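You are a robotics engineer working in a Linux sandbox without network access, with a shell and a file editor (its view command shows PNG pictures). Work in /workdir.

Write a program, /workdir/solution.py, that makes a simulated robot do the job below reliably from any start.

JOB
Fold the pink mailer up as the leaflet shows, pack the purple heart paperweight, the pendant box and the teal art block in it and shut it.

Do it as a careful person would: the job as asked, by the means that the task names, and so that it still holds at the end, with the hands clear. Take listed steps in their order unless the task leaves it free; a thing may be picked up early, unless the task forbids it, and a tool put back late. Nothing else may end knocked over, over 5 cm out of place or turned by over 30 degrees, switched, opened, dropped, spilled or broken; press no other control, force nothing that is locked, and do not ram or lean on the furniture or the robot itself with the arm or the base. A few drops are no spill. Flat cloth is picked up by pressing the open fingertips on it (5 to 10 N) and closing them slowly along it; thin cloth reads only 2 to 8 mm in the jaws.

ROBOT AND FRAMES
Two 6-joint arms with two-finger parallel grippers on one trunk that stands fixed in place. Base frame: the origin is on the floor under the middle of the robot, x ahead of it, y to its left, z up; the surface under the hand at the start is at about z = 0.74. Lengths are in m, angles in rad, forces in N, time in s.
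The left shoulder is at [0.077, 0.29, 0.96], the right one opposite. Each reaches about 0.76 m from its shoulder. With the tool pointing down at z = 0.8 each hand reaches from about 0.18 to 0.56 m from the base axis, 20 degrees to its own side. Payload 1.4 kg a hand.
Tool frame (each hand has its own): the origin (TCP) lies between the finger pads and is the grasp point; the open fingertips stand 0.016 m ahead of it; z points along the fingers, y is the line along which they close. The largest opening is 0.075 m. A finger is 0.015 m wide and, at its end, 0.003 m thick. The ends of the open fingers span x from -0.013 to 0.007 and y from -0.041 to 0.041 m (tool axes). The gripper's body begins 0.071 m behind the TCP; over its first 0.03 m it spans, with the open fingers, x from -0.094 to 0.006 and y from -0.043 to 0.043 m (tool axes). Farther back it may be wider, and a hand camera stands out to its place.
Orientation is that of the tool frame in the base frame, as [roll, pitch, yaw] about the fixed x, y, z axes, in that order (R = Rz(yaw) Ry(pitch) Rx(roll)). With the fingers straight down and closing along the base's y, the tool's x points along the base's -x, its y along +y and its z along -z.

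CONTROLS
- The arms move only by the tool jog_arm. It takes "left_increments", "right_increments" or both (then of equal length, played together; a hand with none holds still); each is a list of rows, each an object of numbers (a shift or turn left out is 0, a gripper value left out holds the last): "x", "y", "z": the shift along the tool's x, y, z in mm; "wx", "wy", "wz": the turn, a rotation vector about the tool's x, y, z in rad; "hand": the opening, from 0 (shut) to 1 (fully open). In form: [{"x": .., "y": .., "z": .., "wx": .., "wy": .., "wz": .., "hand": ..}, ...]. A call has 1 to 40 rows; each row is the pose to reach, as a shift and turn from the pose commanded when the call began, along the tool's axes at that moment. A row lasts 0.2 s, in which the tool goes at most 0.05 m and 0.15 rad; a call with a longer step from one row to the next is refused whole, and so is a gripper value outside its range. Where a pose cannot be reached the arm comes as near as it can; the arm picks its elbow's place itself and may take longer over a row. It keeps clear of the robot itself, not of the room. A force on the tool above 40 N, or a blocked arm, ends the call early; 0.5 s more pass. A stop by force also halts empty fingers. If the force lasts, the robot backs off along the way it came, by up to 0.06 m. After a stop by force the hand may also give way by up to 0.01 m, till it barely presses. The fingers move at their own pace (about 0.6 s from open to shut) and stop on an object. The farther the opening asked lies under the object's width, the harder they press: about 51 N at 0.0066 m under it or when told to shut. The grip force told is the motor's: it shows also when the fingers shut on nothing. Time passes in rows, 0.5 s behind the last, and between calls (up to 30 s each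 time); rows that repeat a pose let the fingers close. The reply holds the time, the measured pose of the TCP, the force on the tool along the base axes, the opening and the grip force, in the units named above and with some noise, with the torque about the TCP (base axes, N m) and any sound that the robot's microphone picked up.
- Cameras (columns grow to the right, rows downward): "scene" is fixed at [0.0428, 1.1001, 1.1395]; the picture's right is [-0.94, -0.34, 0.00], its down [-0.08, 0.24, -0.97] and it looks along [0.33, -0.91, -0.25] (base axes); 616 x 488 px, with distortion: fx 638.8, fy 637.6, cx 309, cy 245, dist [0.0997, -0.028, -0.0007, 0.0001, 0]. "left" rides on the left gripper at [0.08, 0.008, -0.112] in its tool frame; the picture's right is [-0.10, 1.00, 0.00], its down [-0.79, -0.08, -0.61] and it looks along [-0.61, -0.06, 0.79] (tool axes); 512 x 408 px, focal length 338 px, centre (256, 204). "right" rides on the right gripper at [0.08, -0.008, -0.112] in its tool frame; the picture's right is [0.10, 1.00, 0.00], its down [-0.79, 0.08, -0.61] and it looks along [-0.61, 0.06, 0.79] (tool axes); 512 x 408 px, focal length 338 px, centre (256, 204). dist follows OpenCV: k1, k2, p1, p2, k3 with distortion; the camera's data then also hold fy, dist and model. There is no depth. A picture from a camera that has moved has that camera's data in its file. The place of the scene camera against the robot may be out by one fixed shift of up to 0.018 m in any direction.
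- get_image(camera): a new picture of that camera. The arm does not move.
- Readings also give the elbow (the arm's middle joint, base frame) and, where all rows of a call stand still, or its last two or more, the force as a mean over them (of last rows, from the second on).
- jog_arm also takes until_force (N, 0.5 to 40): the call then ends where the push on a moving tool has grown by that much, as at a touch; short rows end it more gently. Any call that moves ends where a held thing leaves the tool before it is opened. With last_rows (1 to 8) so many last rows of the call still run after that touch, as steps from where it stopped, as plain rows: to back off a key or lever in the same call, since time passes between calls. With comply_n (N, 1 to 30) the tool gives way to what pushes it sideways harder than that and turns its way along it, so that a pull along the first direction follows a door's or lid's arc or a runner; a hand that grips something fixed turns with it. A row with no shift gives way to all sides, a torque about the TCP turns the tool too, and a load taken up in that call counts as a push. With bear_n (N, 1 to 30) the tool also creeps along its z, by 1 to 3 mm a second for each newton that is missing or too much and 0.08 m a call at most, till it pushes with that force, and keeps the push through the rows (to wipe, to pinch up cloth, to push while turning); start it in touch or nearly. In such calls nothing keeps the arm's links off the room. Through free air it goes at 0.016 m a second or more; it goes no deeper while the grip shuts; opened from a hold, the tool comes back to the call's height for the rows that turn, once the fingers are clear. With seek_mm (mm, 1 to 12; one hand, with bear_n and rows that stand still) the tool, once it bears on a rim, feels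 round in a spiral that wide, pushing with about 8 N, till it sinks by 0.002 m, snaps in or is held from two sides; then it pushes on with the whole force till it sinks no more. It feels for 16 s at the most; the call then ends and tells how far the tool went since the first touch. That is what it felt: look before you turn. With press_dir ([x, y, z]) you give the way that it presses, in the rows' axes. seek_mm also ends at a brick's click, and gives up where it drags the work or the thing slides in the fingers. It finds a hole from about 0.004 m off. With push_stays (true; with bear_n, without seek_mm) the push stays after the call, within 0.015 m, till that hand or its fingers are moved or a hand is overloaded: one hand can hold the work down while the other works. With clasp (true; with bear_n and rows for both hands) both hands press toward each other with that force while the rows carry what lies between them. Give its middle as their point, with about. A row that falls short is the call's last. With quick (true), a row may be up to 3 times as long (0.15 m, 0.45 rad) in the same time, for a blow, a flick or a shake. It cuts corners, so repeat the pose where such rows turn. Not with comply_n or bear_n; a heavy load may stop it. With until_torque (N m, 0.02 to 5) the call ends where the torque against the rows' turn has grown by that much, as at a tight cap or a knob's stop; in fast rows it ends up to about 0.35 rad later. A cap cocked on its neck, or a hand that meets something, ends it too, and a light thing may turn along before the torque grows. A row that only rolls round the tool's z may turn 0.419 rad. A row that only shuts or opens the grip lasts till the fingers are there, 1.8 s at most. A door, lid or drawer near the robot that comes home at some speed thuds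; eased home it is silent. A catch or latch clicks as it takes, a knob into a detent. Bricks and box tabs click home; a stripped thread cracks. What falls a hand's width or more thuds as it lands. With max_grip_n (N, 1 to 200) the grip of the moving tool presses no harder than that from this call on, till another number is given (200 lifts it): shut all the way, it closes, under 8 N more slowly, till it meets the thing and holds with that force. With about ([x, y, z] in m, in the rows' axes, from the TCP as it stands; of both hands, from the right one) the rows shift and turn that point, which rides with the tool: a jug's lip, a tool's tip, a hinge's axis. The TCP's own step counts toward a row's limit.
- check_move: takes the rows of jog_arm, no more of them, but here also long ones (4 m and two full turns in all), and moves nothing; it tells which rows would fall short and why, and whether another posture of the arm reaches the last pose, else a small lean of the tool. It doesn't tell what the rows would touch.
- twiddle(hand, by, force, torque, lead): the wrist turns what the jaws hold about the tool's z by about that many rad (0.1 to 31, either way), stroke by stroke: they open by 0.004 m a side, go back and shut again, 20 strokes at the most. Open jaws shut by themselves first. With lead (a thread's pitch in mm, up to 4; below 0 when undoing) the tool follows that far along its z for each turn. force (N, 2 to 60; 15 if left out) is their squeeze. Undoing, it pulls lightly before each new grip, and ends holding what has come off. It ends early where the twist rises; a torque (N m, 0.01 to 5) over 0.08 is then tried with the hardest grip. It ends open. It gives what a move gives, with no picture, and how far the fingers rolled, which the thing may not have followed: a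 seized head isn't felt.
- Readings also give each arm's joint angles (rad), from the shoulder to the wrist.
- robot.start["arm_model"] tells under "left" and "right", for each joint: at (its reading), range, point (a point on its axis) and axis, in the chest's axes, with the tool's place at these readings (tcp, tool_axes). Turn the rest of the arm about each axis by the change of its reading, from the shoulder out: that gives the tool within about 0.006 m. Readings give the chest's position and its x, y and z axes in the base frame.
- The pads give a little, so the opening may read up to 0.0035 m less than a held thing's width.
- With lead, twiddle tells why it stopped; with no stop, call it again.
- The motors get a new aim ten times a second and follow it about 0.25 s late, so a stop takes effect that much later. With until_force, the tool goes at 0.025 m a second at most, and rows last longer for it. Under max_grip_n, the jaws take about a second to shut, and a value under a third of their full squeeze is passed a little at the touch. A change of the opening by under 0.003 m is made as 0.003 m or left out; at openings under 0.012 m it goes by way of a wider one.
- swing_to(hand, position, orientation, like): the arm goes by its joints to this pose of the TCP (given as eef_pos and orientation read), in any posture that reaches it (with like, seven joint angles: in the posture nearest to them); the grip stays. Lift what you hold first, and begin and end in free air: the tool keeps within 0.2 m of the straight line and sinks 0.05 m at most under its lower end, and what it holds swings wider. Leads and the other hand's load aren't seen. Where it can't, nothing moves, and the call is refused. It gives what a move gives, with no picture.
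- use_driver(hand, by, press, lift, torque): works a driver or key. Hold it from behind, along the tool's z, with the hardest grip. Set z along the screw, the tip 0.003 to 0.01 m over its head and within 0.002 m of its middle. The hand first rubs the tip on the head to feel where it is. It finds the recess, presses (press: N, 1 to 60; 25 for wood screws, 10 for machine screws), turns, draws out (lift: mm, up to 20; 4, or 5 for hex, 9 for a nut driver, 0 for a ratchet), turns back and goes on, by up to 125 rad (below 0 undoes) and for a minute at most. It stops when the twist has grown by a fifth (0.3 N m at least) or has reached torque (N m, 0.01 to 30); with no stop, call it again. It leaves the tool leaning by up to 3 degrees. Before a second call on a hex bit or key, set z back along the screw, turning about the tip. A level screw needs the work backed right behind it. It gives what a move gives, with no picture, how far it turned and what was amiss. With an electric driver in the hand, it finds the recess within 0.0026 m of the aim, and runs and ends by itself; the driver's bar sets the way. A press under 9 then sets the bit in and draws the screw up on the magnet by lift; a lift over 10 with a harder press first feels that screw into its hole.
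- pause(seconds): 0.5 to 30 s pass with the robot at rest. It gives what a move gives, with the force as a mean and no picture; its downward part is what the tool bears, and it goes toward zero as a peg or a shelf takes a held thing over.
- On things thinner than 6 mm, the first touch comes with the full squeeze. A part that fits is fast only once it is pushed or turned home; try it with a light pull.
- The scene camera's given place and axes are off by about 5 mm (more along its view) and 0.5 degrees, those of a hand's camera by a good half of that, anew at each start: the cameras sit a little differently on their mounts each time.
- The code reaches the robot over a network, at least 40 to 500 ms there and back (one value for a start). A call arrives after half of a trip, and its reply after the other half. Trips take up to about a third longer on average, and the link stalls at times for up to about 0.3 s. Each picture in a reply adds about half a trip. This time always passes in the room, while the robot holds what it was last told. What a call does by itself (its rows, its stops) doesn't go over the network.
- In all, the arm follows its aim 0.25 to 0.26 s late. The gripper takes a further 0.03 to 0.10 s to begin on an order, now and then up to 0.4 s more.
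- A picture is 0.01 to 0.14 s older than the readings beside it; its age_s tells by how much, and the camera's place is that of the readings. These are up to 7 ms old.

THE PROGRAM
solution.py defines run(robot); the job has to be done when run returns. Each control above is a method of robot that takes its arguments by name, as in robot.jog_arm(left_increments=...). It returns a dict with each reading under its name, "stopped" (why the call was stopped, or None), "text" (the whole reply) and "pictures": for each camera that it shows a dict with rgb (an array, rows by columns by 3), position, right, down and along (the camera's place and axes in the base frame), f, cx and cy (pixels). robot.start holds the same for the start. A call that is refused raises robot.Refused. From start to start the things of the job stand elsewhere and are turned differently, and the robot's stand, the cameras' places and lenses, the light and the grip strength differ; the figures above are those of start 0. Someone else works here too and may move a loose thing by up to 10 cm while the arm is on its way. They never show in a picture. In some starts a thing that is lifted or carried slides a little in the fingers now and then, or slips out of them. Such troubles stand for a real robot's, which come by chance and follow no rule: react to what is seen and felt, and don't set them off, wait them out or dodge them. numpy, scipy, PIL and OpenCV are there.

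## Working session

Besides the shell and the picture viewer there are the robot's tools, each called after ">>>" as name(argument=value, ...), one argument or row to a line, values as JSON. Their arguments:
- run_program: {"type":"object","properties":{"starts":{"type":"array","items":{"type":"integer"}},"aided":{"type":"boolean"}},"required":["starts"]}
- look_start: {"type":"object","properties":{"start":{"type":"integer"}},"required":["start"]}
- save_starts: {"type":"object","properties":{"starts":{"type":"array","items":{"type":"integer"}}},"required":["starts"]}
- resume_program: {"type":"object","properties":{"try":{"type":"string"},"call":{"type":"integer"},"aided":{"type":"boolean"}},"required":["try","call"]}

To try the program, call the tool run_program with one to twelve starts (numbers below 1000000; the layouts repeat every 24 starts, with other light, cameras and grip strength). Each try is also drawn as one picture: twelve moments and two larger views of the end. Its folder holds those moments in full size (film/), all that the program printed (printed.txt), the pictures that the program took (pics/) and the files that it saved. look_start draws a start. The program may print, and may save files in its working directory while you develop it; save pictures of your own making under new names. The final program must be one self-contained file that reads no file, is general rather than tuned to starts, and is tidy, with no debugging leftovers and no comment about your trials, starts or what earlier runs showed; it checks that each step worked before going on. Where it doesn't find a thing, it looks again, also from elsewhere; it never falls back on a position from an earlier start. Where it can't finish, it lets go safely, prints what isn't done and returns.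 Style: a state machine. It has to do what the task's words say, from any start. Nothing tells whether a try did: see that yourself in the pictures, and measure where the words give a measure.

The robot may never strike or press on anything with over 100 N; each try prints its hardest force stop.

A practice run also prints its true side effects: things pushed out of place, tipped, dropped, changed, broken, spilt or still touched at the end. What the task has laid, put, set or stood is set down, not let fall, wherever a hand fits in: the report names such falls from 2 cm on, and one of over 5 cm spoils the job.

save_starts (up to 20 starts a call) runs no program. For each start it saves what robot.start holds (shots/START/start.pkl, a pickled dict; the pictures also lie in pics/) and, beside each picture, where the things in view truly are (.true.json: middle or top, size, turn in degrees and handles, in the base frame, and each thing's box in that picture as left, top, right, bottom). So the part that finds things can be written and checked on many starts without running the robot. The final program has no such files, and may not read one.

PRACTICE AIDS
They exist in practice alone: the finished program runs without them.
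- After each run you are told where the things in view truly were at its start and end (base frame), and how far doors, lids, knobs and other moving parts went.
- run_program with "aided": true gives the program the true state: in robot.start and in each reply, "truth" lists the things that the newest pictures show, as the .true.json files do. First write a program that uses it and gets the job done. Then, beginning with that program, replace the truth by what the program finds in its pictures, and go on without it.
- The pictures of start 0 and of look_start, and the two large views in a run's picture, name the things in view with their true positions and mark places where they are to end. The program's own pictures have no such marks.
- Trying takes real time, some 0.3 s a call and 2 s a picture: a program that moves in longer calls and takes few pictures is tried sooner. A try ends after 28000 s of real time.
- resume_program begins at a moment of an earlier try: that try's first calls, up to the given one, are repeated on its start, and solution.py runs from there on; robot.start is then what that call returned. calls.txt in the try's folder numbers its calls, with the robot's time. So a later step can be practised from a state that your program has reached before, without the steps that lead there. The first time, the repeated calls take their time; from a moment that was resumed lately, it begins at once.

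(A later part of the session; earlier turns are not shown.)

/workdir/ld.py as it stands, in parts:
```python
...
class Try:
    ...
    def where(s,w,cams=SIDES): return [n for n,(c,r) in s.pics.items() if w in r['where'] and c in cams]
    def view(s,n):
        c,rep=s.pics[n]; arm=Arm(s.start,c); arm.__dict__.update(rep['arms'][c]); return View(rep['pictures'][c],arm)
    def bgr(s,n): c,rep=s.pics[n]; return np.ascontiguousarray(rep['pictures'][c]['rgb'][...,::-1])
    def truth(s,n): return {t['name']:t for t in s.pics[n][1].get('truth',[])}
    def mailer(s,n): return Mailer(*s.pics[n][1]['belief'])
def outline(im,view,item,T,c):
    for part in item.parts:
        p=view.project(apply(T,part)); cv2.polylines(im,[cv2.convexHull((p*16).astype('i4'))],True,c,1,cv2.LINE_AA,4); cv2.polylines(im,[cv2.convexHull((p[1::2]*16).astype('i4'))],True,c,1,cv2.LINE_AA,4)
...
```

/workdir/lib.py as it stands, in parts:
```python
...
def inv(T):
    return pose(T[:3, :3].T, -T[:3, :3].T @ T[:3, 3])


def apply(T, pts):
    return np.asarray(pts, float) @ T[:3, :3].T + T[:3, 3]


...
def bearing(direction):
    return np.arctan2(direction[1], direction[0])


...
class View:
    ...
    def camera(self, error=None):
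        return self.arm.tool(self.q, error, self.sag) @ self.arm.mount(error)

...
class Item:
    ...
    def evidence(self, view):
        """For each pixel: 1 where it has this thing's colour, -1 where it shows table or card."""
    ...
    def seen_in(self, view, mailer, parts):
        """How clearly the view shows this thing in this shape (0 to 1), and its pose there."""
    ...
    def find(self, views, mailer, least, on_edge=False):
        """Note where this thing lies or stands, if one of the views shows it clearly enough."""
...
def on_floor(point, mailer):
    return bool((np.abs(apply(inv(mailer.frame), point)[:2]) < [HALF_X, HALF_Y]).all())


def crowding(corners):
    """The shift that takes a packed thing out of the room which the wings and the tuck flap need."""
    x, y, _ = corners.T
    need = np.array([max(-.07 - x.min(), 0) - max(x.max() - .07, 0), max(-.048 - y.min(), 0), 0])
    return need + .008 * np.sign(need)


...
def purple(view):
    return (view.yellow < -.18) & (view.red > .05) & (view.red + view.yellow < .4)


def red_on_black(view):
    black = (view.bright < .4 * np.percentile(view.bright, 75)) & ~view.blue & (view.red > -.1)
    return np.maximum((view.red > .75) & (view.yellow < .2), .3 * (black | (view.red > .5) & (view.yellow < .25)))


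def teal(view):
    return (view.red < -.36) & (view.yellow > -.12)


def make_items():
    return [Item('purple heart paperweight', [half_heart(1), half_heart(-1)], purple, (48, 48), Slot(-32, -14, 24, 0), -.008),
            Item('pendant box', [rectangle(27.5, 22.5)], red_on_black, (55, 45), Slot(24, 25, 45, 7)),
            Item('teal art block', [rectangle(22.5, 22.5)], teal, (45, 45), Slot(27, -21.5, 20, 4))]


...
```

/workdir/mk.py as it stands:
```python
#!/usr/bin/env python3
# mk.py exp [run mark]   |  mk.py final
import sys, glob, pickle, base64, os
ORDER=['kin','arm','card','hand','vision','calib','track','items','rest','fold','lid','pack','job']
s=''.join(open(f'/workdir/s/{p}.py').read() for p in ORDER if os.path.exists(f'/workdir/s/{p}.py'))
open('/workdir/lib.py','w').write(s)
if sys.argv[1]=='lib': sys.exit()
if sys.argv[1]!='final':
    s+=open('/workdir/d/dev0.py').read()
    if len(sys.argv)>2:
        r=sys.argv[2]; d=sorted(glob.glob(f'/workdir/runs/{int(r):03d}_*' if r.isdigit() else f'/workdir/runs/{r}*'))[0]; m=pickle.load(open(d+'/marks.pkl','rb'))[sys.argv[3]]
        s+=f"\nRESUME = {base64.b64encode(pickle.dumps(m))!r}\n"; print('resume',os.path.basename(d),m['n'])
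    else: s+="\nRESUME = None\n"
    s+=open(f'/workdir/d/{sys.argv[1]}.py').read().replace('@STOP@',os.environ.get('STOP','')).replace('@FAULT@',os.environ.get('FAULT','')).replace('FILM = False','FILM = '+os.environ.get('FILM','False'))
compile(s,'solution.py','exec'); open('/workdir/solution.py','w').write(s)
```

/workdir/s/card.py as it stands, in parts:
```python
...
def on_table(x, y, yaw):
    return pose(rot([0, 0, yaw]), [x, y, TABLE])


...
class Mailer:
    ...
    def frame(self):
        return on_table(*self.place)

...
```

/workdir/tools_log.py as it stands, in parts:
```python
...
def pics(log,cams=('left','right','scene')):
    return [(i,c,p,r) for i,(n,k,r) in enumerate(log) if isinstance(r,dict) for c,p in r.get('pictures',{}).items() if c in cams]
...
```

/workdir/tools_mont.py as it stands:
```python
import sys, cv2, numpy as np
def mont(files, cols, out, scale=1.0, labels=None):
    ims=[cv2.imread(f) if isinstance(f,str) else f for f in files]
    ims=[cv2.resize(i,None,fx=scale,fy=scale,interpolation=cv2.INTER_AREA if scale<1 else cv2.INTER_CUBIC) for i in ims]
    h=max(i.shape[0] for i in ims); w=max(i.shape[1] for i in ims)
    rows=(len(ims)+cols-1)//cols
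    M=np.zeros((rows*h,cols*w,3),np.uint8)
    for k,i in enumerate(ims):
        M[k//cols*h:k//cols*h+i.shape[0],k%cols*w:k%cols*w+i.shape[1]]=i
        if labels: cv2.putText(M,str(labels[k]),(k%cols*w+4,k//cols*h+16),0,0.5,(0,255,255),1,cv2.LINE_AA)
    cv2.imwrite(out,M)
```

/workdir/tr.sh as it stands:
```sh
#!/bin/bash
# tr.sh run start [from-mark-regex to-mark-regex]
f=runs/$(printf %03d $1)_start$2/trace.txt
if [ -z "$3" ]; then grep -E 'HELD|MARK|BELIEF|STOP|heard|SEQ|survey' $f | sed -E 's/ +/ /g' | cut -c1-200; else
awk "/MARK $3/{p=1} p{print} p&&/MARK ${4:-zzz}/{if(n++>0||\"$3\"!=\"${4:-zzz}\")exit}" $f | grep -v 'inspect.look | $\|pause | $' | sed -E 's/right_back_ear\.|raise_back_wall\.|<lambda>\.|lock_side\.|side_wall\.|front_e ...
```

```bash
cd /workdir && W=170 ./tr.sh 90 203 pack_pendant1 pack_teal1 | grep -vE "^\s*$" | cut -c1-170 | head -90; cat ld.py; cat tmp/c3.py
```

```text
MARK pack_pendant1 448
 449 825 reach_for.park.swing.swing | 
 450 827 reach_for.park.swing.swing | 
 451 828 pack.reach_for.swing.swing | 
 452 829 pack.reach_for | |l [-274 132 55] d[ 0 -1 2] g74.9/0 F1
 453 0 pack.reach_for.look | 
 454 832 pack.carry._dpick.pick | |l [-270 177 4] d[ 0 -1 0] g74.9/0 F1
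 455 0 carry._dpick.pick.look | 
 456 833 pack.carry._dpick.pick | |l [-271 178 2] d[ 0 -1 1] g74.8/0 F13
 457 835 pack.carry._dpick.pick | |l [-270 181 5] d[-1 1 2] g74.9/0 F2
 458 837 carry._dpick.pick.grip pend=(595, 269, 748, -4.0, 0) | |l [-270 181 5] d[0 1 2] g53.2/39 F1
 # HELD pend tilt 45 corr [ 2. -0.2 -0.9]
 459 839 pack.carry pend=(545, 269, 748, -2.0, 0) | STOP stopped in row 9 (left hand): the held thing left the tool; the commanded pose is now the measured one
 460 840 pack.carry.renew.swing | 
 461 841 pack.carry.renew.swing | |l [-270 87 60] d[0 0 0] g0.0/17 F1
 462 842 withdraw.free | |l [-270 87 60] d[0 0 0] g0.0/17 F1
 463 844 withdraw.free | |l [-271 39 109] d[ 0 1 -1] g0.0/17 F2
 464 845 withdraw.free | |r [ 356 -157 224] d[0 0 0] g75.0/0 F1
 465 846 withdraw.rise | |r [ 356 -157 224] d[0 0 0] g75.0/0 F1
 466 846 withdraw.park.swing.swing | 
 467 848 withdraw.rise | |l [-269 38 221] d[ 1 0 -1] g0.0/16 F0
 468 849 withdraw.park.swing.swing | 
 469 852 inspect.rest | |r [169 -75 214] d[ 1 0 -1] g75.0/0 F1
 470 855 inspect.rest | |l [-165 -79 215] d[-2 -1 0] g74.7/0 F2
 # BELIEF [418. -6. -90.] topR=82 innerR=98 front earL=84 tip=0 [[400, 37, 45, 'P'], None, [411, -371, -10]] cpu 1
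MARK find_things_to_pack3 472
 473 857 search.swing.swing | 
 474 0 search.look | 
 475 860 search.rest | |l [-163 -78 215] d[-1 0 0] g74.7/0 F1
 476 861 search.swing.swing | 
 477 0 search.look | 
 478 863 search.rest | |r [169 -75 213] d[ 1 0 -2] g75.0/0 F1
 479 864 inspect.rest | |r [169 -75 213] d[ 1 0 -2] g75.0/0 F1
 480 865 inspect.rest | |l [-163 -78 215] d[-1 0 0] g74.7/0 F1
 # BELIEF [418. -6. -90.] topR=82 innerR=98 front earL=84 tip=0 [[400, 37, 45, 'P'], [393, 33, 42, 'P'], [411, -371, -10]] cpu 1
MARK slide_pendant_clear_ofs1 482
 483 868 stroke.park.swing.swing | 
 484 869 stroke.park.swing.swing | 
 485 870 slide.stroke.swing.swing | 
 486 874 slide.stroke | |l [-39 -26 26] d[ 0 -1 1] g0.0/15 F2
 487 876 slide.stroke | |l [-38 -25 21] d[0 1 2] g0.0/15 F11
 488 877 slide.stroke purp=(423, 21, 751, -137.0, 0) | lid=-2 M=419,-4,-90,t0 |l [-23 1 21] d[5 6 2] g0.0/15 F6
 489 879 slide.stroke | |l [-27 -35 149] d[ 0 -1 -3] g0.0/15 F1
 490 881 stroke.park.swing.swing | 
 491 883 inspect.rest | |r [169 -76 214] d[ 2 -2 -1] g75.0/0 F2
 492 886 inspect.rest | |l [-164 -78 215] d[-1 0 0] g74.9/0 F2
 # BELIEF [421. -8. -90.] topR=82 innerR=98 front earL=84 tip=0 [[400, 37, 45, 'P'], None, [411, -371, -10]] cpu 1
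MARK find_things_to_pack4 494
 495 889 search.swing.swing | 
 496 0 search.look | 
 497 891 search.rest | |l [-166 -81 214] d[-1 0 -1] g74.9/0 F2
 498 892 search.swing.swing | 
 499 0 search.look | 
 500 895 search.rest | |r [166 -79 214] d[ 1 0 -1] g75.0/0 F2
 501 896 search.park.swing.swing | 
 502 897 search.park.swing.swing | 
 503 898 search.swing.swing | 
 504 0 search.look | 
 505 900 search.swing.swing | 
 506 0 search.look | 
 507 901 search.swing.swing | 
 508 0 search.look | 
 509 903 search.swing.swing | 
 510 0 search.look | 
 511 905 search.park.swing.swing | 
 512 906 search.swing.swing | 
 513 0 search.look | 
 514 907 search.swing.swing | 
 515 0 search.look | 
 516 909 search.swing.swing | 
 517 0 search.look | 
 518 910 search.swing.swing | 
 519 0 search.look | 
 520 912 search.park.swing.swing | 
 521 915 inspect.rest | |r [165 -80 215] d[ 0 -1 0] g75.0/0 F2
 522 918 inspect.rest | |l [-166 -81 214] d[-1 -1 -1] g74.9/0 F2
 # BELIEF [421. -9. -91.] topR=82 innerR=98 front earL=84 tip=0 [[400, 37, 45, 'P'], [551, 264, -92], [411, -369, 76]] cpu 2
MARK pack_teal1 524
# load a try: views with the arm state of that moment
import sys,glob,pickle; sys.path.insert(0,'/workdir')
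from lib import *
from tools_mont import mont
def folder(r,k=None): return sorted(glob.glob(f'/workdir/runs/{int(r):03d}_start{"*" if k is None else k}'))[0]
class Try:
    def __init__(s,r,k=None):
        s.d=folder(r,k); s.log=pickle.load(open(s.d+'/log.pkl','rb')); s.marks=pickle.load(open(s.d+'/marks.pkl','rb')); s.start=next(iter(s.marks.values()))['start']
        s.pics={rep['n']:(k['camera'],rep) for n,k,rep in s.log[1:] if n=='get_image'}
    def where(s,w,cams=SIDES): return [n for n,(c,r) in s.pics.items() if w in r['where'] and c in cams]
    def view(s,n):
        c,rep=s.pics[n]; arm=Arm(s.start,c); arm.__dict__.update(rep['arms'][c]); return View(rep['pictures'][c],arm)
    def bgr(s,n): c,rep=s.pics[n]; return np.ascontiguousarray(rep['pictures'][c]['rgb'][...,::-1])
    def truth(s,n): return {t['name']:t for t in s.pics[n][1].get('truth',[])}
    def mailer(s,n): return Mailer(*s.pics[n][1]['belief'])
def outline(im,view,item,T,c):
    for part in item.parts:
        p=view.project(apply(T,part)); cv2.polylines(im,[cv2.convexHull((p*16).astype('i4'))],True,c,1,cv2.LINE_AA,4); cv2.polylines(im,[cv2.convexHull((p[1::2]*16).astype('i4'))],True,c,1,cv2.LINE_AA,4)
def draw(im,view,m,c=(0,255,255)):
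    for T,slab in zip(m.poses(),SLABS):
        cv2.polylines(im,[(view.project(apply(T,slab[len(slab)//2:])).clip(-3000,3000)*16).astype('i4')],True,c,1,cv2.LINE_AA,4)
from ld import *
ims=[];lab=[]
for k,mk in ((233,'pack_pendant1'),(23,'pack_pendant1')):
    t=Try(87,k); n0=t.marks[mk]['n'] if 'n' in t.marks[mk] else None
    ns=[n for n in t.where('reach_for.look')]
    import re
    m=int(re.search(rf'MARK {mk} (\d+)',open(t.d+'/trace.txt').read())[1])
    n=[x for x in ns if x>m][0]; v=t.view(n); it=make_items()[1]; it.frame=t.marks[mk]['state']['items'][1][0]
    M=t.mailer(n); im=t.bgr(n); outline(im,v,it,it.frame,(0,255,0)); c,T=it.seen_in(v,M,it.parts); print(k,n,c)
    outline(im,v,it,T,(0,255,255))
    ev=it.evidence(v); ims+=[im,cv2.cvtColor(((ev+1)*127).astype('u1'),cv2.COLOR_GRAY2BGR),cv2.cvtColor((shows_walls(v,M)*255).astype('u1'),cv2.COLOR_GRAY2BGR)]; lab+=[str(n)]*3
mont(ims,3,'tmp/m1.png',1,lab)
```

```bash
cd /workdir && cat > tmp/c5.py <<'E'
from ld import *
t=Try(90,203); ims=[];lab=[]
for n in (474,477,496,499):
    v=t.view(n); M=t.mailer(n); im=t.bgr(n); it=make_items()[1]
    c,T=it.seen_in(v,M,it.parts); print(n,c)
    if T is not None: outline(im,v,it,T,(0,255,255))
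    ev=it.evidence(v); ims+=[im,cv2.cvtColor(((ev+1)*127).astype('u1'),cv2.COLOR_GRAY2BGR)]; lab+=[str(n)]*2
mont(ims,4,'tmp/m1.png',.9,lab)
E
./py tmp/c5.py; sed -n 1,149p s/vision.py
```

```text
474 0.030118443
477 0.55127454
496 0.028538834
499 -0.104584835


FINGER = np.array([(5, 0, 16), (5, 3, 16), (6, 0, -60), (6, 24, -58), (-15, 0, 0), (-95, 0, -52), (-95, 20, -60)]) / 1000
PALM = np.array([(x, y, z) for x in (-94, 8) for y in (-75, 75) for z in (-60, -85)]) / 1000
CELL = .005
GRID = np.stack(np.meshgrid(np.arange(-.1, 1., CELL), np.arange(-.65, .65, CELL), [TABLE]), -1)[:, :, 0]


def chroma(rgb):
    """Logarithms of red over green and of green over blue."""
    logs = np.log(cv2.GaussianBlur(rgb.astype('f4'), (0, 0), 1.) + 3)
    return logs[..., :2] - logs[..., 1:]


def colour_cast(picture):
    """How far a camera's colours are off, judged by the blue table top."""
    off = chroma(picture['rgb']) - [-.15, -.07]
    table = (np.abs(off).max(2) < .1) & (picture['rgb'].max(2) > 80)
    return np.median(off[table], 0) if table.sum() > 2000 else np.zeros(2)


class View:
    """A picture of a hand camera, with the joint readings at which it was taken."""

    def __init__(self, picture, arm):
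        self.arm, self.gap = arm, arm.gap
        self.f, self.centre = picture['f'], np.array([picture['cx'], picture['cy']])
        axes = Rot.from_matrix(np.array([picture['right'], picture['down'], picture['along']]).T).as_matrix()
        self.q = arm.chain.ik(pose(axes, picture['position']) @ inv(MOUNT[arm.side]), arm.q)[0]
        self.sag = arm.sag(self.q)
        self.rgb = cv2.GaussianBlur(picture['rgb'].astype('f4'), (0, 0), .7)
        self.red, self.yellow = np.moveaxis(chroma(picture['rgb']) - arm.cast, 2, 0)
        self.bright = self.rgb.max(2)
        self.pink = (self.red > .17) & (self.red < 1.1) & (self.yellow > -.13) & (self.yellow < .1 + .2 * self.red) & (self.bright > 45)
        self.blue = (self.red < -.04) & (self.red > -.33) & (self.yellow < .05) & (self.yellow > -.25) & (self.bright > 45)
        self.foreign = ~self.pink & (self.bright > 45) & ((self.red < .06) | (self.yellow > .25 + .2 * self.red))

    def free(self):
        """Where the camera sees past its own gripper."""
        mask = np.ones(self.bright.shape, 'u1')
        for part in [PALM] + [(FINGER + [0, self.gap / 2, 0]) * [1, sign, 1] for sign in (1, -1)]:
            cv2.fillConvexPoly(mask, cv2.convexHull(self.pixels(apply(inv(self.arm.mount()), part)).astype('i4')), 0)
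        return cv2.erode(mask, np.ones((5, 5))) > 0

    def camera(self, error=None):
        return self.arm.tool(self.q, error, self.sag) @ self.arm.mount(error)

    def pixels(self, points):
        """Pixels of points in the camera's frame."""
        return points[..., :2] / np.maximum(points[..., 2:], 1e-3) * self.f + self.centre

    def project(self, points):
        return self.pixels(apply(inv(self.camera()), points))

    def from_above(self, image, height=0.):
        """An image of this view, laid out on the table's grid as it would lie at this height."""
        local = apply(inv(self.camera()), GRID + height * UP)
        return (sample(image.astype('f4'), self.pixels(local)) * (local[..., 2] > .05)).astype('f4')


def sample(image, pixels, outside=0.):
    return map_coordinates(image, [pixels[..., 1], pixels[..., 0]], order=1, cval=outside, output=float)


def find_blank(view):
    """Rough place (x, y, yaw) of the flat blank on the table, and how well it matches."""
    half, evidence = 56, view.from_above(view.pink.astype('f4') - view.blue)
    best = (-np.inf, None)
    for yaw in np.arange(0, 360, 4) * DEG:
        shape = np.zeros((2 * half + 1,) * 2, 'u1')
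        for panel in PANELS.values():
            corners = panel[3] @ rot([0, 0, yaw])[:2, :2].T / CELL + half
            cv2.fillPoly(shape, [np.round(corners).astype('i4')], 1)
        kernel = 2. * shape - cv2.dilate(shape, np.ones((11, 11)))
        score = cv2.filter2D(evidence, -1, kernel.astype('f4'), borderType=cv2.BORDER_CONSTANT) / shape.sum()
        if score.max() > best[0]:
            best = score.max(), np.r_[GRID.reshape(-1, 3)[score.argmax(), :2], yaw]
    return best[1], best[0]


def rim_edges(view, T, reach):
    """Where the picture turns from pink to table, across the rim of the blank at T in the camera's frame."""
    at = view.pixels(apply(T, RIM))
    along = view.pixels(apply(T, RIM + np.cross([0, 0, .001], RIM_NORMAL))) - at
    across = np.c_[along[:, 1], -along[:, 0]] / (np.linalg.norm(along, axis=1)[:, None] + 1e-9)
    across *= np.sign(((view.pixels(apply(T, RIM + .001 * RIM_NORMAL)) - at) * across).sum(1))[:, None]
    steps = np.arange(-reach - 3, reach + 3.1, .5)
    probes = at[:, None] + steps[:, None] * across[:, None]
    redness = sample(view.rgb[..., 0] - view.rgb[..., 2], probes)
    framed = (sample(view.pink.astype('f4'), probes[:, :-12]) > .5) & (sample(view.blue.astype('f4'), probes[:, 12:]) > .5)
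    drop = (redness[:, 4:-8] - redness[:, 8:-4]) * framed
    steps = steps[6:-6]
    k = np.clip(np.argmax(drop * np.exp(-.5 * (steps / reach) ** 2), 1), 1, len(steps) - 2)
    a, b, c = (drop[np.arange(len(k)), k + d] for d in (-1, 0, 1))
    good = (a > 0) & (c > 0) & (b >= a) & (b >= c) & (b > 8)
    offset = steps[k] + .25 * (a - c) / np.minimum(a - 2 * b + c, -1e-6)
    return RIM[good], (at + offset[:, None] * across)[good], across[good]


def nudge(x):
    return pose(rot(x[:3]), x[3:6])


def fit_blank(view, mailer):
    """Pose of the flat blank in the camera's frame and the weights of that measurement, or None."""
    T = inv(view.camera()) @ mailer
    for reach in (36, 28, 20, 12, 6, 3, 3):
        points, found, across = rim_edges(view, T, reach)
        if len(points) < 45:
            return None

        def gaps(x):
            return ((view.pixels(apply(nudge(x) @ T, points)) - found) * across).sum(1)

        fit = least_squares(lambda x: np.r_[gaps(x), x[:3] * reach * 3, x[3:] * reach * 100], np.zeros(6),
                            loss='cauchy', f_scale=max(.5, reach / 6), max_nfev=12)
        T = nudge(fit.x) @ T
    rest = gaps(np.zeros(6))
    if np.median(np.abs(rest)) > .5:
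        return None
    J = np.array([(gaps(d) - rest) / 1e-5 for d in np.eye(6) * 1e-5]).T
    spread = np.linalg.inv(J.T @ J / len(J) * 12 + np.eye(6)) * .3 ** 2 + np.diag([.001 ** 2] * 3 + [.0002 ** 2] * 3)
    return T, np.linalg.cholesky(np.linalg.inv(spread)).T


def apex(gap, sign):
    """The end of one finger as its camera sees it, in the tool's frame."""
    return np.array([.0045, sign * (gap / 2 + .0013), .016])


def find_apexes(views):
    """Pixels of both fingers' ends, from pictures taken at one opening."""
    view = views[0]
    image = np.percentile([v.bright for v in views], 70, axis=0).astype('f4')
    to_camera = inv(MOUNT[view.arm.side])
    found = []
    for sign in (1, -1):
        tip, root = view.pixels(apply(to_camera, apex(view.gap, sign) + [[0, 0, 0], [0, sign * .001, -.015]]))
        ahead = unit(tip - root)
        steps = np.arange(-26, 26, .25)
        grid = tip + np.stack(np.meshgrid(steps, steps), -1)
        patch = sample(image, grid)
        dark = patch < (np.percentile(patch, 5) + np.percentile(patch, 65)) / 2
        _, labels, stats, _ = cv2.connectedComponentsWithStats(dark.astype('u1'))
        finger = grid[labels == 1 + stats[1:, cv2.CC_STAT_AREA].argmax()]
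        lead = finger @ ahead
        end = finger[lead > lead.max() - 3].mean(0)
        found.append(end + ahead * (np.percentile(lead[lead > lead.max() - 3], 92) - end @ ahead))
    return np.array(found)
```

View /workdir/tmp/m1.png

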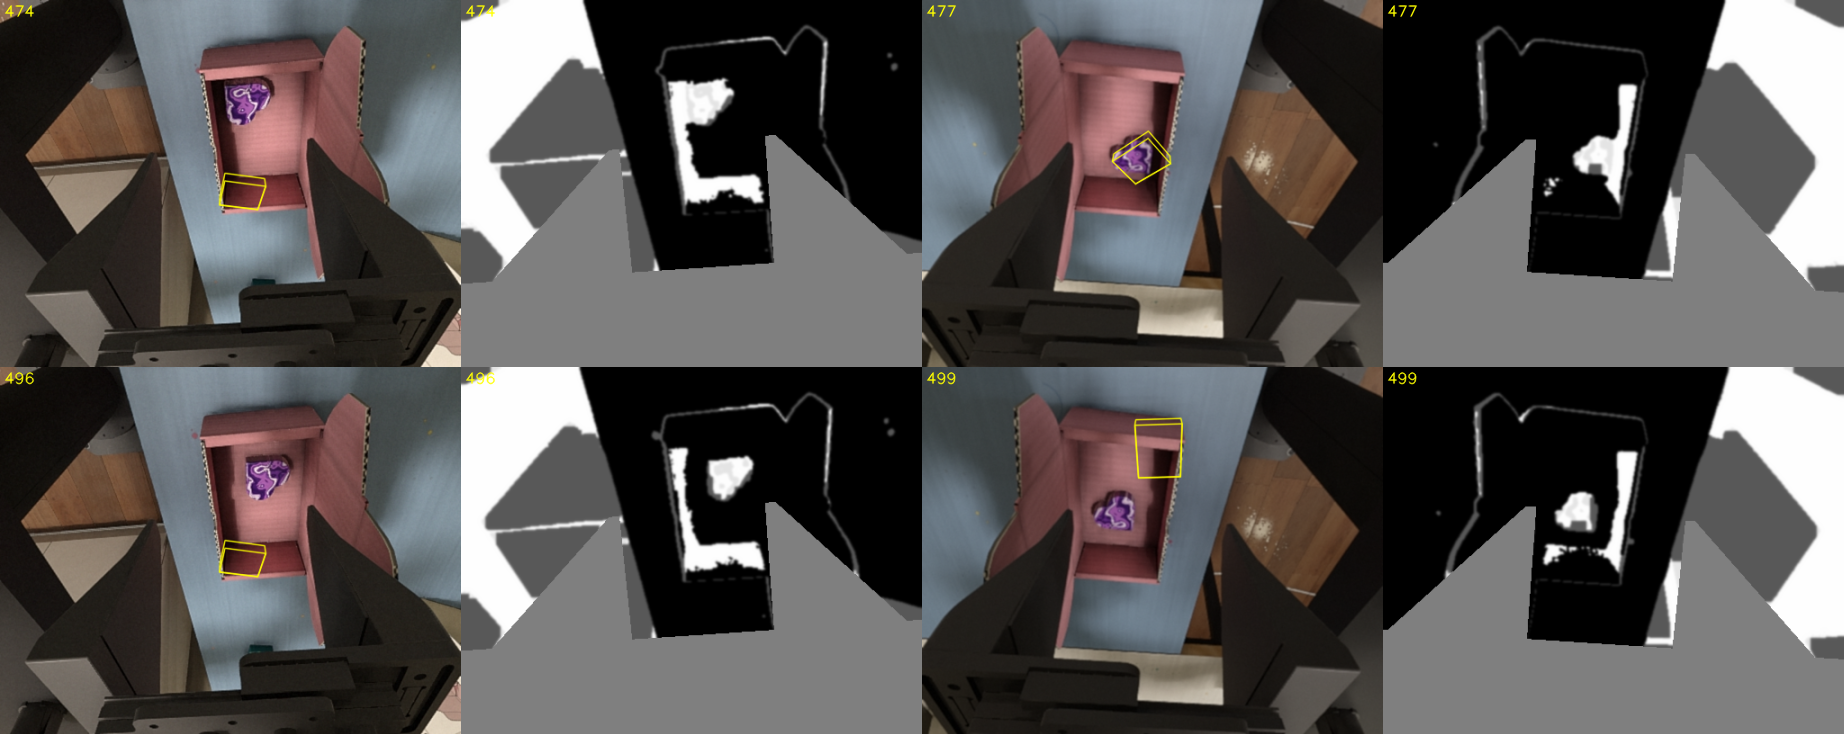

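```bash
cd /workdir && cat > tmp/c6.py <<'E'
from ld import *
import os
# look-in views: clearness per item versus truth
rows=[]
for r in sys.argv[1:]:
  for d in sorted(glob.glob(f'runs/{int(r):03d}_start*')):
    k=int(d.split('start')[1]); t=Try(int(r),k)
    last={}
    log=[rep for n,kk,rep in t.log[1:]]
    seen={}
    for rep in log:
        for th in rep.get('truth',[]) or []: last[th['name']]=th
        seen[rep['n']]=dict(last)
    ns=[n for n in t.where('search.look') if t.mailer(n).is_box and np.linalg.norm(t.view(n).camera()[:2,3]-t.mailer(n).place[:2])<.1]
    for n in ns:
        v=t.view(n); M=t.mailer(n); out=[]
        for it in make_items():
            c,T=it.seen_in(v,M,it.parts); th=seen[n].get(it.name); p=np.array(th.get('middle',th.get('top')))
            inside=on_floor(p,M); err=None if T is None else np.linalg.norm((T[:3,3]-p)[:2])*1e3
            out.append(f"{it.name[:4]} {'IN ' if inside else 'out'} {c:5.2f} {'' if err is None else int(err):>4}")
        print(r,k,n,t.pics[n][0][0],' | '.join(out))
E
./py tmp/c6.py 90 87
```

```text
(no output)
```

```bash
cd /workdir && sed -i 's/<\.1\]/<.2 and t.view(n).camera()[0,3]>.35]/' tmp/c6.py && ./py -c "
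from ld import *
t=Try(90,203)
for n in t.where('search.look'): print(n,t.mailer(n).is_box,t.view(n).camera()[:3,3].round(2),t.pics[n][1]['belief'][0])
" | tail -22
```

```text
474 True [0.4  0.18 1.06] [ 0.4181     -0.0061     -1.57952297]
477 True [ 0.4  -0.19  1.06] [ 0.4181     -0.0061     -1.57952297]
496 True [0.4  0.18 1.06] [ 0.42145    -0.00835    -1.57515965]
499 True [ 0.4  -0.19  1.06] [ 0.42145    -0.00835    -1.57515965]
504 True [0.19 0.23 1.11] [ 0.42145    -0.00835    -1.57515965]
506 True [0.31 0.18 1.09] [ 0.42145    -0.00835    -1.57515965]
508 True [0.22 0.31 1.1 ] [ 0.42145    -0.00835    -1.57515965]
510 True [0.19 0.06 1.11] [ 0.42145    -0.00835    -1.57515965]
513 True [ 0.19 -0.23  1.11] [ 0.42145    -0.00835    -1.57515965]
515 True [ 0.31 -0.18  1.08] [ 0.42145    -0.00835    -1.57515965]
517 True [ 0.22 -0.31  1.1 ] [ 0.42145    -0.00835    -1.57515965]
519 True [ 0.19 -0.06  1.11] [ 0.42145    -0.00835    -1.57515965]
549 True [0.4  0.18 1.06] [ 0.422      -0.009      -1.57515965]
552 True [ 0.4  -0.19  1.06] [ 0.422      -0.009      -1.57515965]
557 True [0.19 0.23 1.11] [ 0.422      -0.009      -1.57515965]
559 True [0.31 0.18 1.09] [ 0.422      -0.009      -1.57515965]
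561 True [0.22 0.31 1.1 ] [ 0.422      -0.009      -1.57515965]
563 True [0.19 0.06 1.11] [ 0.422      -0.009      -1.57515965]
566 True [ 0.19 -0.23  1.11] [ 0.422      -0.009      -1.57515965]
568 True [ 0.31 -0.18  1.09] [ 0.422      -0.009      -1.57515965]
570 True [ 0.22 -0.31  1.1 ] [ 0.422      -0.009      -1.57515965]
572 True [ 0.19 -0.06  1.11] [ 0.422      -0.009      -1.57515965]
```

```bash
cd /workdir && sed -i 's/<\.2 and/<.25 and/' tmp/c6.py && time ./py tmp/c6.py 90 87 85
```

```text
Traceback (most recent call last):
  File "/workdir/tmp/c6.py", line 19, in <module>
    inside=on_floor(p,M); err=None if T is None else np.linalg.norm((T[:3,3]-p)[:2])*1e3
  File "/workdir/lib.py", line 1030, in on_floor
    return bool((np.abs(apply(inv(mailer.frame), point)[:2]) < [HALF_X, HALF_Y]).all())
                        ~~~~~^^^^^^^^^^^^^^^^^^^^^^^^^^
  File "/workdir/lib.py", line 41, in apply
    return np.asarray(pts, float) @ T[:3, :3].T + T[:3, 3]
           ~~~~~~~~~~~~~~~~~~~~~~~^~~~~~~~~~~~~
ValueError: matmul: Input operand 0 does not have enough dimensions (has 0, gufunc core with signature (n?,k),(k,m?)->(n?,m?) requires 1)

real	0m1.299s
user	0m1.120s
sys	0m0.180s
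```

```bash
cd /workdir && ./py -c "
from ld import *
t=Try(90,203)
print([v for k,v in t.truth(474).items() if 'heart' in k])
"; grep -n "shown" d/dev0.py | head -5
```

```text
[{'name': 'purple heart paperweight', 'centre': [0.397, 0.037, 0.751], 'size': [0.055, 0.05, 0.016], 'yaw': -136.0, 'tilt': 0, 'foot_top_z': [0.743, 0.759]}]
12:        self.lines = []; self.known = {}; self.shown = {}; self.rig = None; self.mailer = None; self.film = None; self.M = None
27:                    v = (*np.round(np.array(t['centre']) * 1e3).astype(int).tolist(), t['yaw'], t['tilt']); o = self.shown.get(t['name'][:4])
28:                    if o is None or np.abs(np.subtract(v, o)).max() > 1: s += f" {t['name'][:4]}={v}"; self.shown[t['name'][:4]] = v
30:            ch = {n: v for n, v in self.known.items() if abs(v - self.shown.get(n, 0)) > 1.5}; self.shown.update(ch)
32:            if self.M and self.M != self.shown.get('M'): s += f' M={self.M[0]*1e3:.0f},{self.M[1]*1e3:.0f},{self.M[2]:.0f},t{self.M[3]}'; self.shown['M'] = self.M
```

```bash
cd /workdir && sed -i "s/th.get('middle',th.get('top'))/th['centre']/" tmp/c6.py && time ./py tmp/c6.py 90 87 85
```

```text
90 203 417 l purp out  0.00      | pend out  0.03  426 | teal out  0.00     
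90 203 420 r purp out  0.56   13 | pend out -0.13  396 | teal out  0.00     
90 203 474 l purp IN   0.71    7 | pend out  0.03  406 | teal out  0.00     
90 203 477 r purp IN   0.78   11 | pend out  0.55  281 | teal out  0.00     
90 203 496 l purp IN   0.64   16 | pend out  0.03  407 | teal out  0.00     
90 203 499 r purp IN   0.71   12 | pend out -0.10  373 | teal out  0.00     
90 203 549 l purp IN   0.66   17 | pend out  0.22  254 | teal IN   0.42    8
90 203 552 r purp IN   0.69   12 | pend out  0.00      | teal IN   0.40    0
90 220 360 l purp IN   0.72    6 | pend out  0.04  394 | teal out  0.00     
90 220 447 l purp IN   0.74    9 | pend IN   0.81    9 | teal IN   0.50    8
90 23 450 l purp IN   0.80   12 | pend IN   0.82    7 | teal IN   0.45    7
90 23 453 r purp IN   0.81   17 | pend IN   0.79   10 | teal IN   0.53   13
90 233 444 l purp IN   0.76   13 | pend IN   0.74    7 | teal IN   0.40    4
90 233 447 r purp IN   0.73    5 | pend IN   0.78    5 | teal IN   0.48    5
90 304 409 l purp IN   0.85   13 | pend IN   0.80    7 | teal IN   0.47    6
90 306 403 l purp IN   0.79   11 | pend IN   0.69    8 | teal IN   0.42    3
90 306 406 r purp IN   0.81    8 | pend IN   0.80    3 | teal IN   0.55    4
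90 309 397 l purp IN   0.83   10 | pend IN   0.74    1 | teal IN   0.41    5
90 309 400 r purp IN   0.79   12 | pend IN   0.83    5 | teal IN   0.64    6
90 311 460 l purp IN   0.81   13 | pend IN   0.83    7 | teal IN   0.42    9
90 311 463 r purp IN   0.80   16 | pend IN   0.80    9 | teal IN   0.51   14
87 127 314 l purp out  0.00      | pend out  0.03  354 | teal out  0.00     
87 127 317 r purp out  0.42    7 | pend out -0.11  328 | teal out  0.00     
87 127 378 l purp IN   0.77    2 | pend out  0.04  352 | teal out  0.00     
87 127 442 l purp IN   0.80    5 | pend IN   0.76   15 | teal IN   0.34    7
87 127 445 r purp IN   0.78    2 | pend IN   0.80   10 | teal IN   0.47    6
87 214 426 l purp IN   0.70    4 | pend IN   0.66   12 | teal out  0.44    2
87 214 429 r purp IN   0.78    8 | pend IN   0.75    5 | teal out  0.00     
87 214 479 l purp IN   0.72    4 | pend IN   0.71    8 | teal IN   0.63    4
87 229 483 l purp IN   0.79    4 | pend IN   0.74   12 | teal IN   0.28   13
87 229 486 r purp IN   0.80    9 | pend IN   0.86    9 | teal IN   0.59   13
87 23 598 l purp IN   0.77   12 | pend IN   0.76    9 | teal IN   0.37    8
87 23 601 r purp IN   0.81   15 | pend IN   0.82    7 | teal IN   0.47   12
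87 232 409 l purp IN   0.81    9 | pend IN   0.81    7 | teal IN   0.42    6
87 232 412 r purp IN   0.79   13 | pend IN   0.84    8 | teal IN   0.63   11
85 120 360 l purp out  0.00      | pend out  0.02  369 | teal out  0.00     
85 120 363 r purp out  0.00      | pend out -0.07  361 | teal out  0.00     
85 120 425 l purp IN   0.73   12 | pend out  0.01  347 | teal out  0.00     
85 120 513 l purp IN   0.75   12 | pend IN   0.80   10 | teal IN   0.50   14
85 121 457 l purp IN   0.78    9 | pend IN   0.70    8 | teal IN   0.47    1
85 122 363 l purp IN   0.76    9 | pend out  0.86  220 | teal out  0.00     
85 122 416 l purp IN   0.82    6 | pend IN   0.83    3 | teal IN   0.00     
85 122 419 r purp IN   0.74    9 | pend IN   0.81    4 | teal IN   0.50    8
85 123 404 l purp IN   0.75    5 | pend IN   0.66   11 | teal out  0.00     
85 123 434 l purp IN   0.80    3 | pend IN   0.74    4 | teal IN   0.46    4
85 128 371 l purp IN   0.72   23 | pend out  0.03  378 | teal out  0.00     
85 128 435 l purp IN   0.74   23 | pend IN   0.69    9 | teal IN   0.43   16
85 128 438 r purp IN   0.74   21 | pend IN   0.77   14 | teal IN   0.45   15
85 129 350 l purp IN   0.72    8 | pend out  0.05  360 | teal out  0.00     
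85 129 414 l purp IN   0.75    8 | pend IN   0.75    1 | teal IN   0.52    4
85 23 419 l purp IN   0.81   12 | pend IN   0.82    6 | teal IN   0.48    6
real	0m11.899s
user	0m11.159s
sys	0m0.768s
```

```bash
cd /workdir && cp lib.py tmp/lib_old.py && ./py - <<'E'
from tmp.ed import *
sub('items',"""    return np.maximum((view.red > .75) & (view.yellow < .2), .3 * (black | (view.red > .5) & (view.yellow < .25)))
""","""    others = cv2.dilate(cv2.morphologyEx((purple(view) | teal(view)).astype('u1'), cv2.MORPH_OPEN, np.ones((3, 3))), np.ones((7, 7)))
    return np.maximum((view.red > .75) & (view.yellow < .2), .3 * (black | (view.red > .5) & (view.yellow < .25))) * (others == 0)
""")
E
./py mk.py lib; ./py tmp/c6.py 90 87 85 84 | awk '{print}' | cut -d'|' -f1,2 | sed 's/purp.*|//' | awk '{printf "%s/%s/%s:%s %s %s  ", $1,$2,$3,$6,$7,$8} END {print ""}' | fold -w 220
cat > tmp/c7.py <<'E'
from ld import *
import importlib.util
sp=importlib.util.spec_from_file_location('old','/workdir/tmp/lib_old.py'); old=importlib.util.module_from_spec(sp); sp.loader.exec_module(old)
out=[]
for r in sys.argv[1:]:
  for d in sorted(glob.glob(f'runs/{int(r):03d}_start*')):
    k=int(d.split('start')[1]); t=Try(int(r),k)
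    for n in t.where('reach_for.look')+t.where('carry.look')+t.where('search.look')[:8]:
        th=t.truth(n).get('pendant box')
        if not th: continue
        v=t.view(n); M=t.mailer(n); a=make_items()[1]; b=old.make_items()[1]
        ca,T=a.seen_in(v,M,a.parts); cb,Tb=b.seen_in(v,M,b.parts)
        e=lambda T: -1 if T is None else int(np.linalg.norm(T[:2,3]-th['centre'][:2])*1e3)
        out.append((r,k,n,round(cb,2),e(Tb),round(ca,2),e(T)))
print(len(out)); print([o for o in out if abs(o[3]-o[5])>.04 or (o[5]>.25 and o[6]>30)])
E
./py tmp/c7.py 90 87
```

```text
90/203/417:out 0.03 426  90/203/420:out -0.13 396  90/203/474:out 0.03 406  90/203/477:out -0.11 291  90/203/496:out 0.03 407  90/203/499:out -0.10 373  90/203/549:out -0.15 302  90/203/552:out 0.00   90/220/360:out 0.04
 394  90/220/447:IN 0.79 9  90/23/450:IN 0.80 7  90/23/453:IN 0.75 10  90/233/444:IN 0.73 8  90/233/447:IN 0.75 6  90/304/409:IN 0.72 3  90/306/403:IN 0.68 8  90/306/406:IN 0.76 4  90/309/397:IN 0.69 1  90/309/400:IN 0.7
8 2  90/311/460:IN 0.78 7  90/311/463:IN 0.75 10  87/127/314:out 0.03 354  87/127/317:out -0.11 328  87/127/378:out 0.04 352  87/127/442:IN 0.72 7  87/127/445:IN 0.77 9  87/214/426:IN 0.66 12  87/214/429:IN 0.75 5  87/21
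4/479:IN 0.68 10  87/229/483:IN 0.68 15  87/229/486:IN 0.81 10  87/23/598:IN 0.73 10  87/23/601:IN 0.78 7  87/232/409:IN 0.79 6  87/232/412:IN 0.79 7  85/120/360:out 0.02 369  85/120/363:out -0.07 361  85/120/425:out 0.0
1 347  85/120/513:IN 0.79 11  85/121/457:IN 0.66 9  85/122/363:out 0.20 282  85/122/416:IN 0.78 3  85/122/419:IN 0.79 4  85/123/404:IN 0.65 12  85/123/434:IN 0.68 7  85/128/371:out 0.03 378  85/128/435:IN 0.66 7  85/128/
438:IN 0.73 12  85/129/350:out 0.05 360  85/129/414:IN 0.72 4  85/23/419:IN 0.80 6  84/100/404:IN 0.80 7  84/100/407:IN 0.84 7  84/101/381:out 0.04 364  84/101/434:IN 0.73 4  84/101/464:IN 0.76 3  84/101/467:IN 0.79 3  8
4/102/351:IN 0.64 10  84/102/381:IN 0.65 11  84/19/346:out 0.03 368  84/19/410:IN 0.74 10  84/20/425:IN 0.75 3  84/21/405:IN 0.66 3  84/21/408:IN 0.70 2  84/22/378:IN 0.62 11  84/22/408:IN 0.67 8  
332
[('90', 203, 444, np.float32(0.42), 276, np.float32(0.56), 10), ('90', 203, 543, np.float32(0.45), 363, np.float32(0.45), 364), ('90', 23, 362, np.float32(0.32), 231, np.float32(0.39), 204), ('90', 23, 444, np.float32(0.63), 2, np.float32(0.58), 2), ('90', 233, 438, np.float32(0.61), 26, np.float32(0.56), 26), ('90', 306, 340, np.float32(0.3), 240, np.float32(0.46), 12), ('90', 306, 397, np.float32(0.69), 23, np.float32(0.65), 27), ('90', 311, 397, np.float32(0.43), 234, np.float32(0.38), 213), ('90', 311, 454, np.float32(0.61), 16, np.float32(0.57), 16), ('87', 127, 436, np.float32(0.54), 8, np.float32(0.56), 33), ('87', 203, 606, np.float32(0.67), 216, 0.0, -1), ('87', 203, 768, np.float32(0.21), 293, 0.0, -1), ('87', 203, 587, np.float32(0.34), 212, 0.0, -1), ('87', 214, 334, np.float32(0.28), 199, np.float32(0.55), 6), ('87', 214, 473, np.float32(0.45), 8, np.float32(0.4), 8), ('87', 220, 109, np.float32(0.23), 343, 0.0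, -1), ('87', 229, 477, np.float32(0.53), 19, np.float32(0.62), 28), ('87', 23, 355, np.float32(0.42), 238, np.float32(0.39), 208), ('87', 233, 348, np.float32(0.51), 208, np.float32(0.39), 189)]
```

```bash
cd /workdir && cat > tmp/c8.py <<'E'
from ld import *
# look-in views: item place in the mailer's frame, seen minus true
import re
for r in sys.argv[1:]:
  for d in sorted(glob.glob(f'runs/{int(r):03d}_start*')):
    k=int(d.split('start')[1]); t=Try(int(r),k); last={}; seen={}
    for n,kk,rep in t.log[1:]:
        for th in rep.get('truth',[]) or []: last[th['name']]=th
        seen[rep['n']]=dict(last)
    ns=[n for n in t.where('search.look') if t.mailer(n).is_box and np.linalg.norm(t.view(n).camera()[:2,3]-t.mailer(n).place[:2])<.25 and t.view(n).camera()[0,3]>.35]
    for n in ns[-2:]:
        v=t.view(n); M=t.mailer(n); out=[]
        a,b=(np.array(seen[n][f'pink mailer {s} wall top']['centre']) for s in ('left','right')); mid=(a+b)/2; TM=on_table(mid[0],mid[1],bearing(b-a))
        for it in make_items():
            if not it.find([v],M,.3) or not it.packed: continue
            p=np.array(seen[n][it.name]['centre']); loc=apply(inv(M.frame),it.frame[:3,3]); tl=apply(inv(TM),p); c=apply(inv(M.frame),it.corners)*1e3
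            out.append(f"{it.name[:4]} err{np.round((loc-tl)[:2]*1e3).astype(int)} x{c[:,0].min():.0f}..{c[:,0].max():.0f} y{c[:,1].min():.0f} {'CROWD' if it.crowding.any() else ''}")
        print(r,k,n,t.pics[n][0][0],' | '.join(out))
E
./py tmp/c8.py 90 87 85; grep -n "is_box" -A3 s/card.py | head
```

```text
90 203 549 l purp err[10  5] x-53..-4 y-12  | teal err[ 4 -4] x7..55 y-47 
90 203 552 r purp err[5 4] x-58..-9 y-13  | teal err[-5 -4] x-2..46 y-48 
90 220 360 l purp err[ 9 -6] x-55..-7 y-41 
90 220 447 l purp err[11 -9] x-54..-5 y-43  | pend err[ 1 -1] x-3..54 y2  | teal err[ 1 -2] x0..52 y-47 
90 23 450 l purp err[-2  3] x-52..-3 y-41  | pend err[1 0] x-3..53 y3  | teal err[ 1 -1] x2..52 y-44 
90 23 453 r purp err[-8  4] x-58..-8 y-40  | pend err[0 3] x-5..52 y5  | teal err[-5 -1] x-3..45 y-43 
90 233 444 l purp err[11 -6] x-52..-4 y-41  | pend err[0 4] x-2..47 y1  | teal err[1 0] x2..51 y-45 
90 233 447 r purp err[ 4 -5] x-61..-12 y-40  | pend err[-1  2] x-6..49 y6  | teal err[-4  1] x-3..47 y-45 
90 304 409 l purp err[-1 -6] x-48..-0 y-41  | pend err[4 3] x-2..54 y7  | teal err[2 0] x5..54 y-44 
90 306 403 l purp err[11  3] x-52..-3 y-39  | pend err[0 5] x0..46 y4  | teal err[ 4 -2] x6..53 y-44 
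90 306 406 r purp err[6 4] x-58..-9 y-38  | pend err[-1  1] x-6..51 y3  | teal err[-3 -1] x-0..46 y-43 
90 309 397 l purp err[-2 -6] x-50..-2 y-41  | pend err[0 5] x0..48 y3  | teal err[ 0 -1] x3..51 y-45 
90 309 400 r purp err[-7 -7] x-56..-8 y-42  | pend err[-1  2] x-5..52 y4  | teal err[-6  0] x-2..44 y-42 
90 311 460 l purp err[-3  4] x-52..-2 y-39  | pend err[ 2 -1] x-3..54 y3  | teal err[1 1] x2..51 y-44 
90 311 463 r purp err[-8  3] x-57..-8 y-40  | pend err[-2  0] x-5..50 y5  | teal err[-6  0] x-4..42 y-44 
87 127 442 l purp err[-3  5] x-52..-4 y-38  | pend err[-1  3] x-1..46 y3  | teal err[-1  2] x1..51 y-44 
87 127 445 r purp err[-6  5] x-56..-7 y-39  | pend err[-1  0] x-6..52 y3  | teal err[-5  1] x-1..46 y-44 
87 214 429 r purp err[6 6] x-60..-11 y-30  | pend err[1 3] x-4..52 y7 
87 214 479 l purp err[1 1] x-56..-6 y-36  | pend err[0 7] x0..46 y6  | teal err[4 0] x8..54 y-42 
87 229 483 l purp err[-1 -6] x-49..-1 y-42  | pend err[1 5] x0..48 y3 
87 229 486 r purp err[-8 -5] x-56..-8 y-41  | pend err[-1  0] x-7..51 y3  | teal err[-6  2] x-3..45 y-44 
87 23 598 l purp err[-3  4] x-54..-5 y-39  | pend err[0 4] x-3..47 y2  | teal err[0 1] x4..49 y-42 
87 23 601 r purp err[-7  3] x-59..-10 y-40  | pend err[0 0] x-7..51 y4  | teal err[-5  1] x-2..44 y-42 
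87 232 409 l purp err[-5  4] x-54..-5 y-43  | pend err[ 1 -1] x-4..53 y3  | teal err[ 0 -1] x3..52 y-45 
87 232 412 r purp err[-9  4] x-59..-11 y-43  | pend err[-2  0] x-6..50 y5  | teal err[-6  0] x-2..43 y-42 
85 120 425 l purp err[ 9 -6] x-52..-3 y-43 
85 120 513 l purp err[ 9 -6] x-54..-5 y-42  | pend err[2 0] x-2..54 y4  | teal err[3 2] x5..55 y-45 
85 121 457 l purp err[12  3] x-49..-1 y-39  | pend err[1 6] x2..48 y4  | teal err[ 2 -2] x4..53 y-46 
85 122 416 l purp err[-5 -6] x-53..-5 y-43  | pend err[-1 -1] x-4..51 y4 
85 122 419 r purp err[-7 -8] x-57..-8 y-43  | pend err[-2  0] x-6..50 y4  | teal err[-6  0] x-3..42 y-43 
85 123 404 l purp err[-6 -5] x-55..-7 y-41  | pend err[-1  9] x-2..44 y9 
85 123 434 l purp err[-3 -6] x-53..-5 y-42  | pend err[0 4] x-2..47 y2  | teal err[0 0] x3..53 y-45 
85 128 435 l purp err[ 8 -8] x-54..-6 y-42  | pend err[-2  5] x-0..45 y5  | teal err[ 2 -2] x5..52 y-45 
85 128 438 r purp err[ 4 -7] x-58..-10 y-42  | pend err[-1  1] x-4..51 y5  | teal err[-7 -2] x-6..45 y-46 
85 129 350 l purp err[10  5] x-54..-5 y-37 
85 129 414 l purp err[9 4] x-54..-6 y-37  | pend err[-1  6] x-2..44 y5  | teal err[4 0] x8..53 y-45 
85 23 419 l purp err[-3  3] x-52..-2 y-41  | pend err[1 0] x-4..52 y2  | teal err[1 0] x2..51 y-45 
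104:    def is_box(self):
105-        return self.angles['outerL'] > 70
106-
107-    def curl(self, tag):
```

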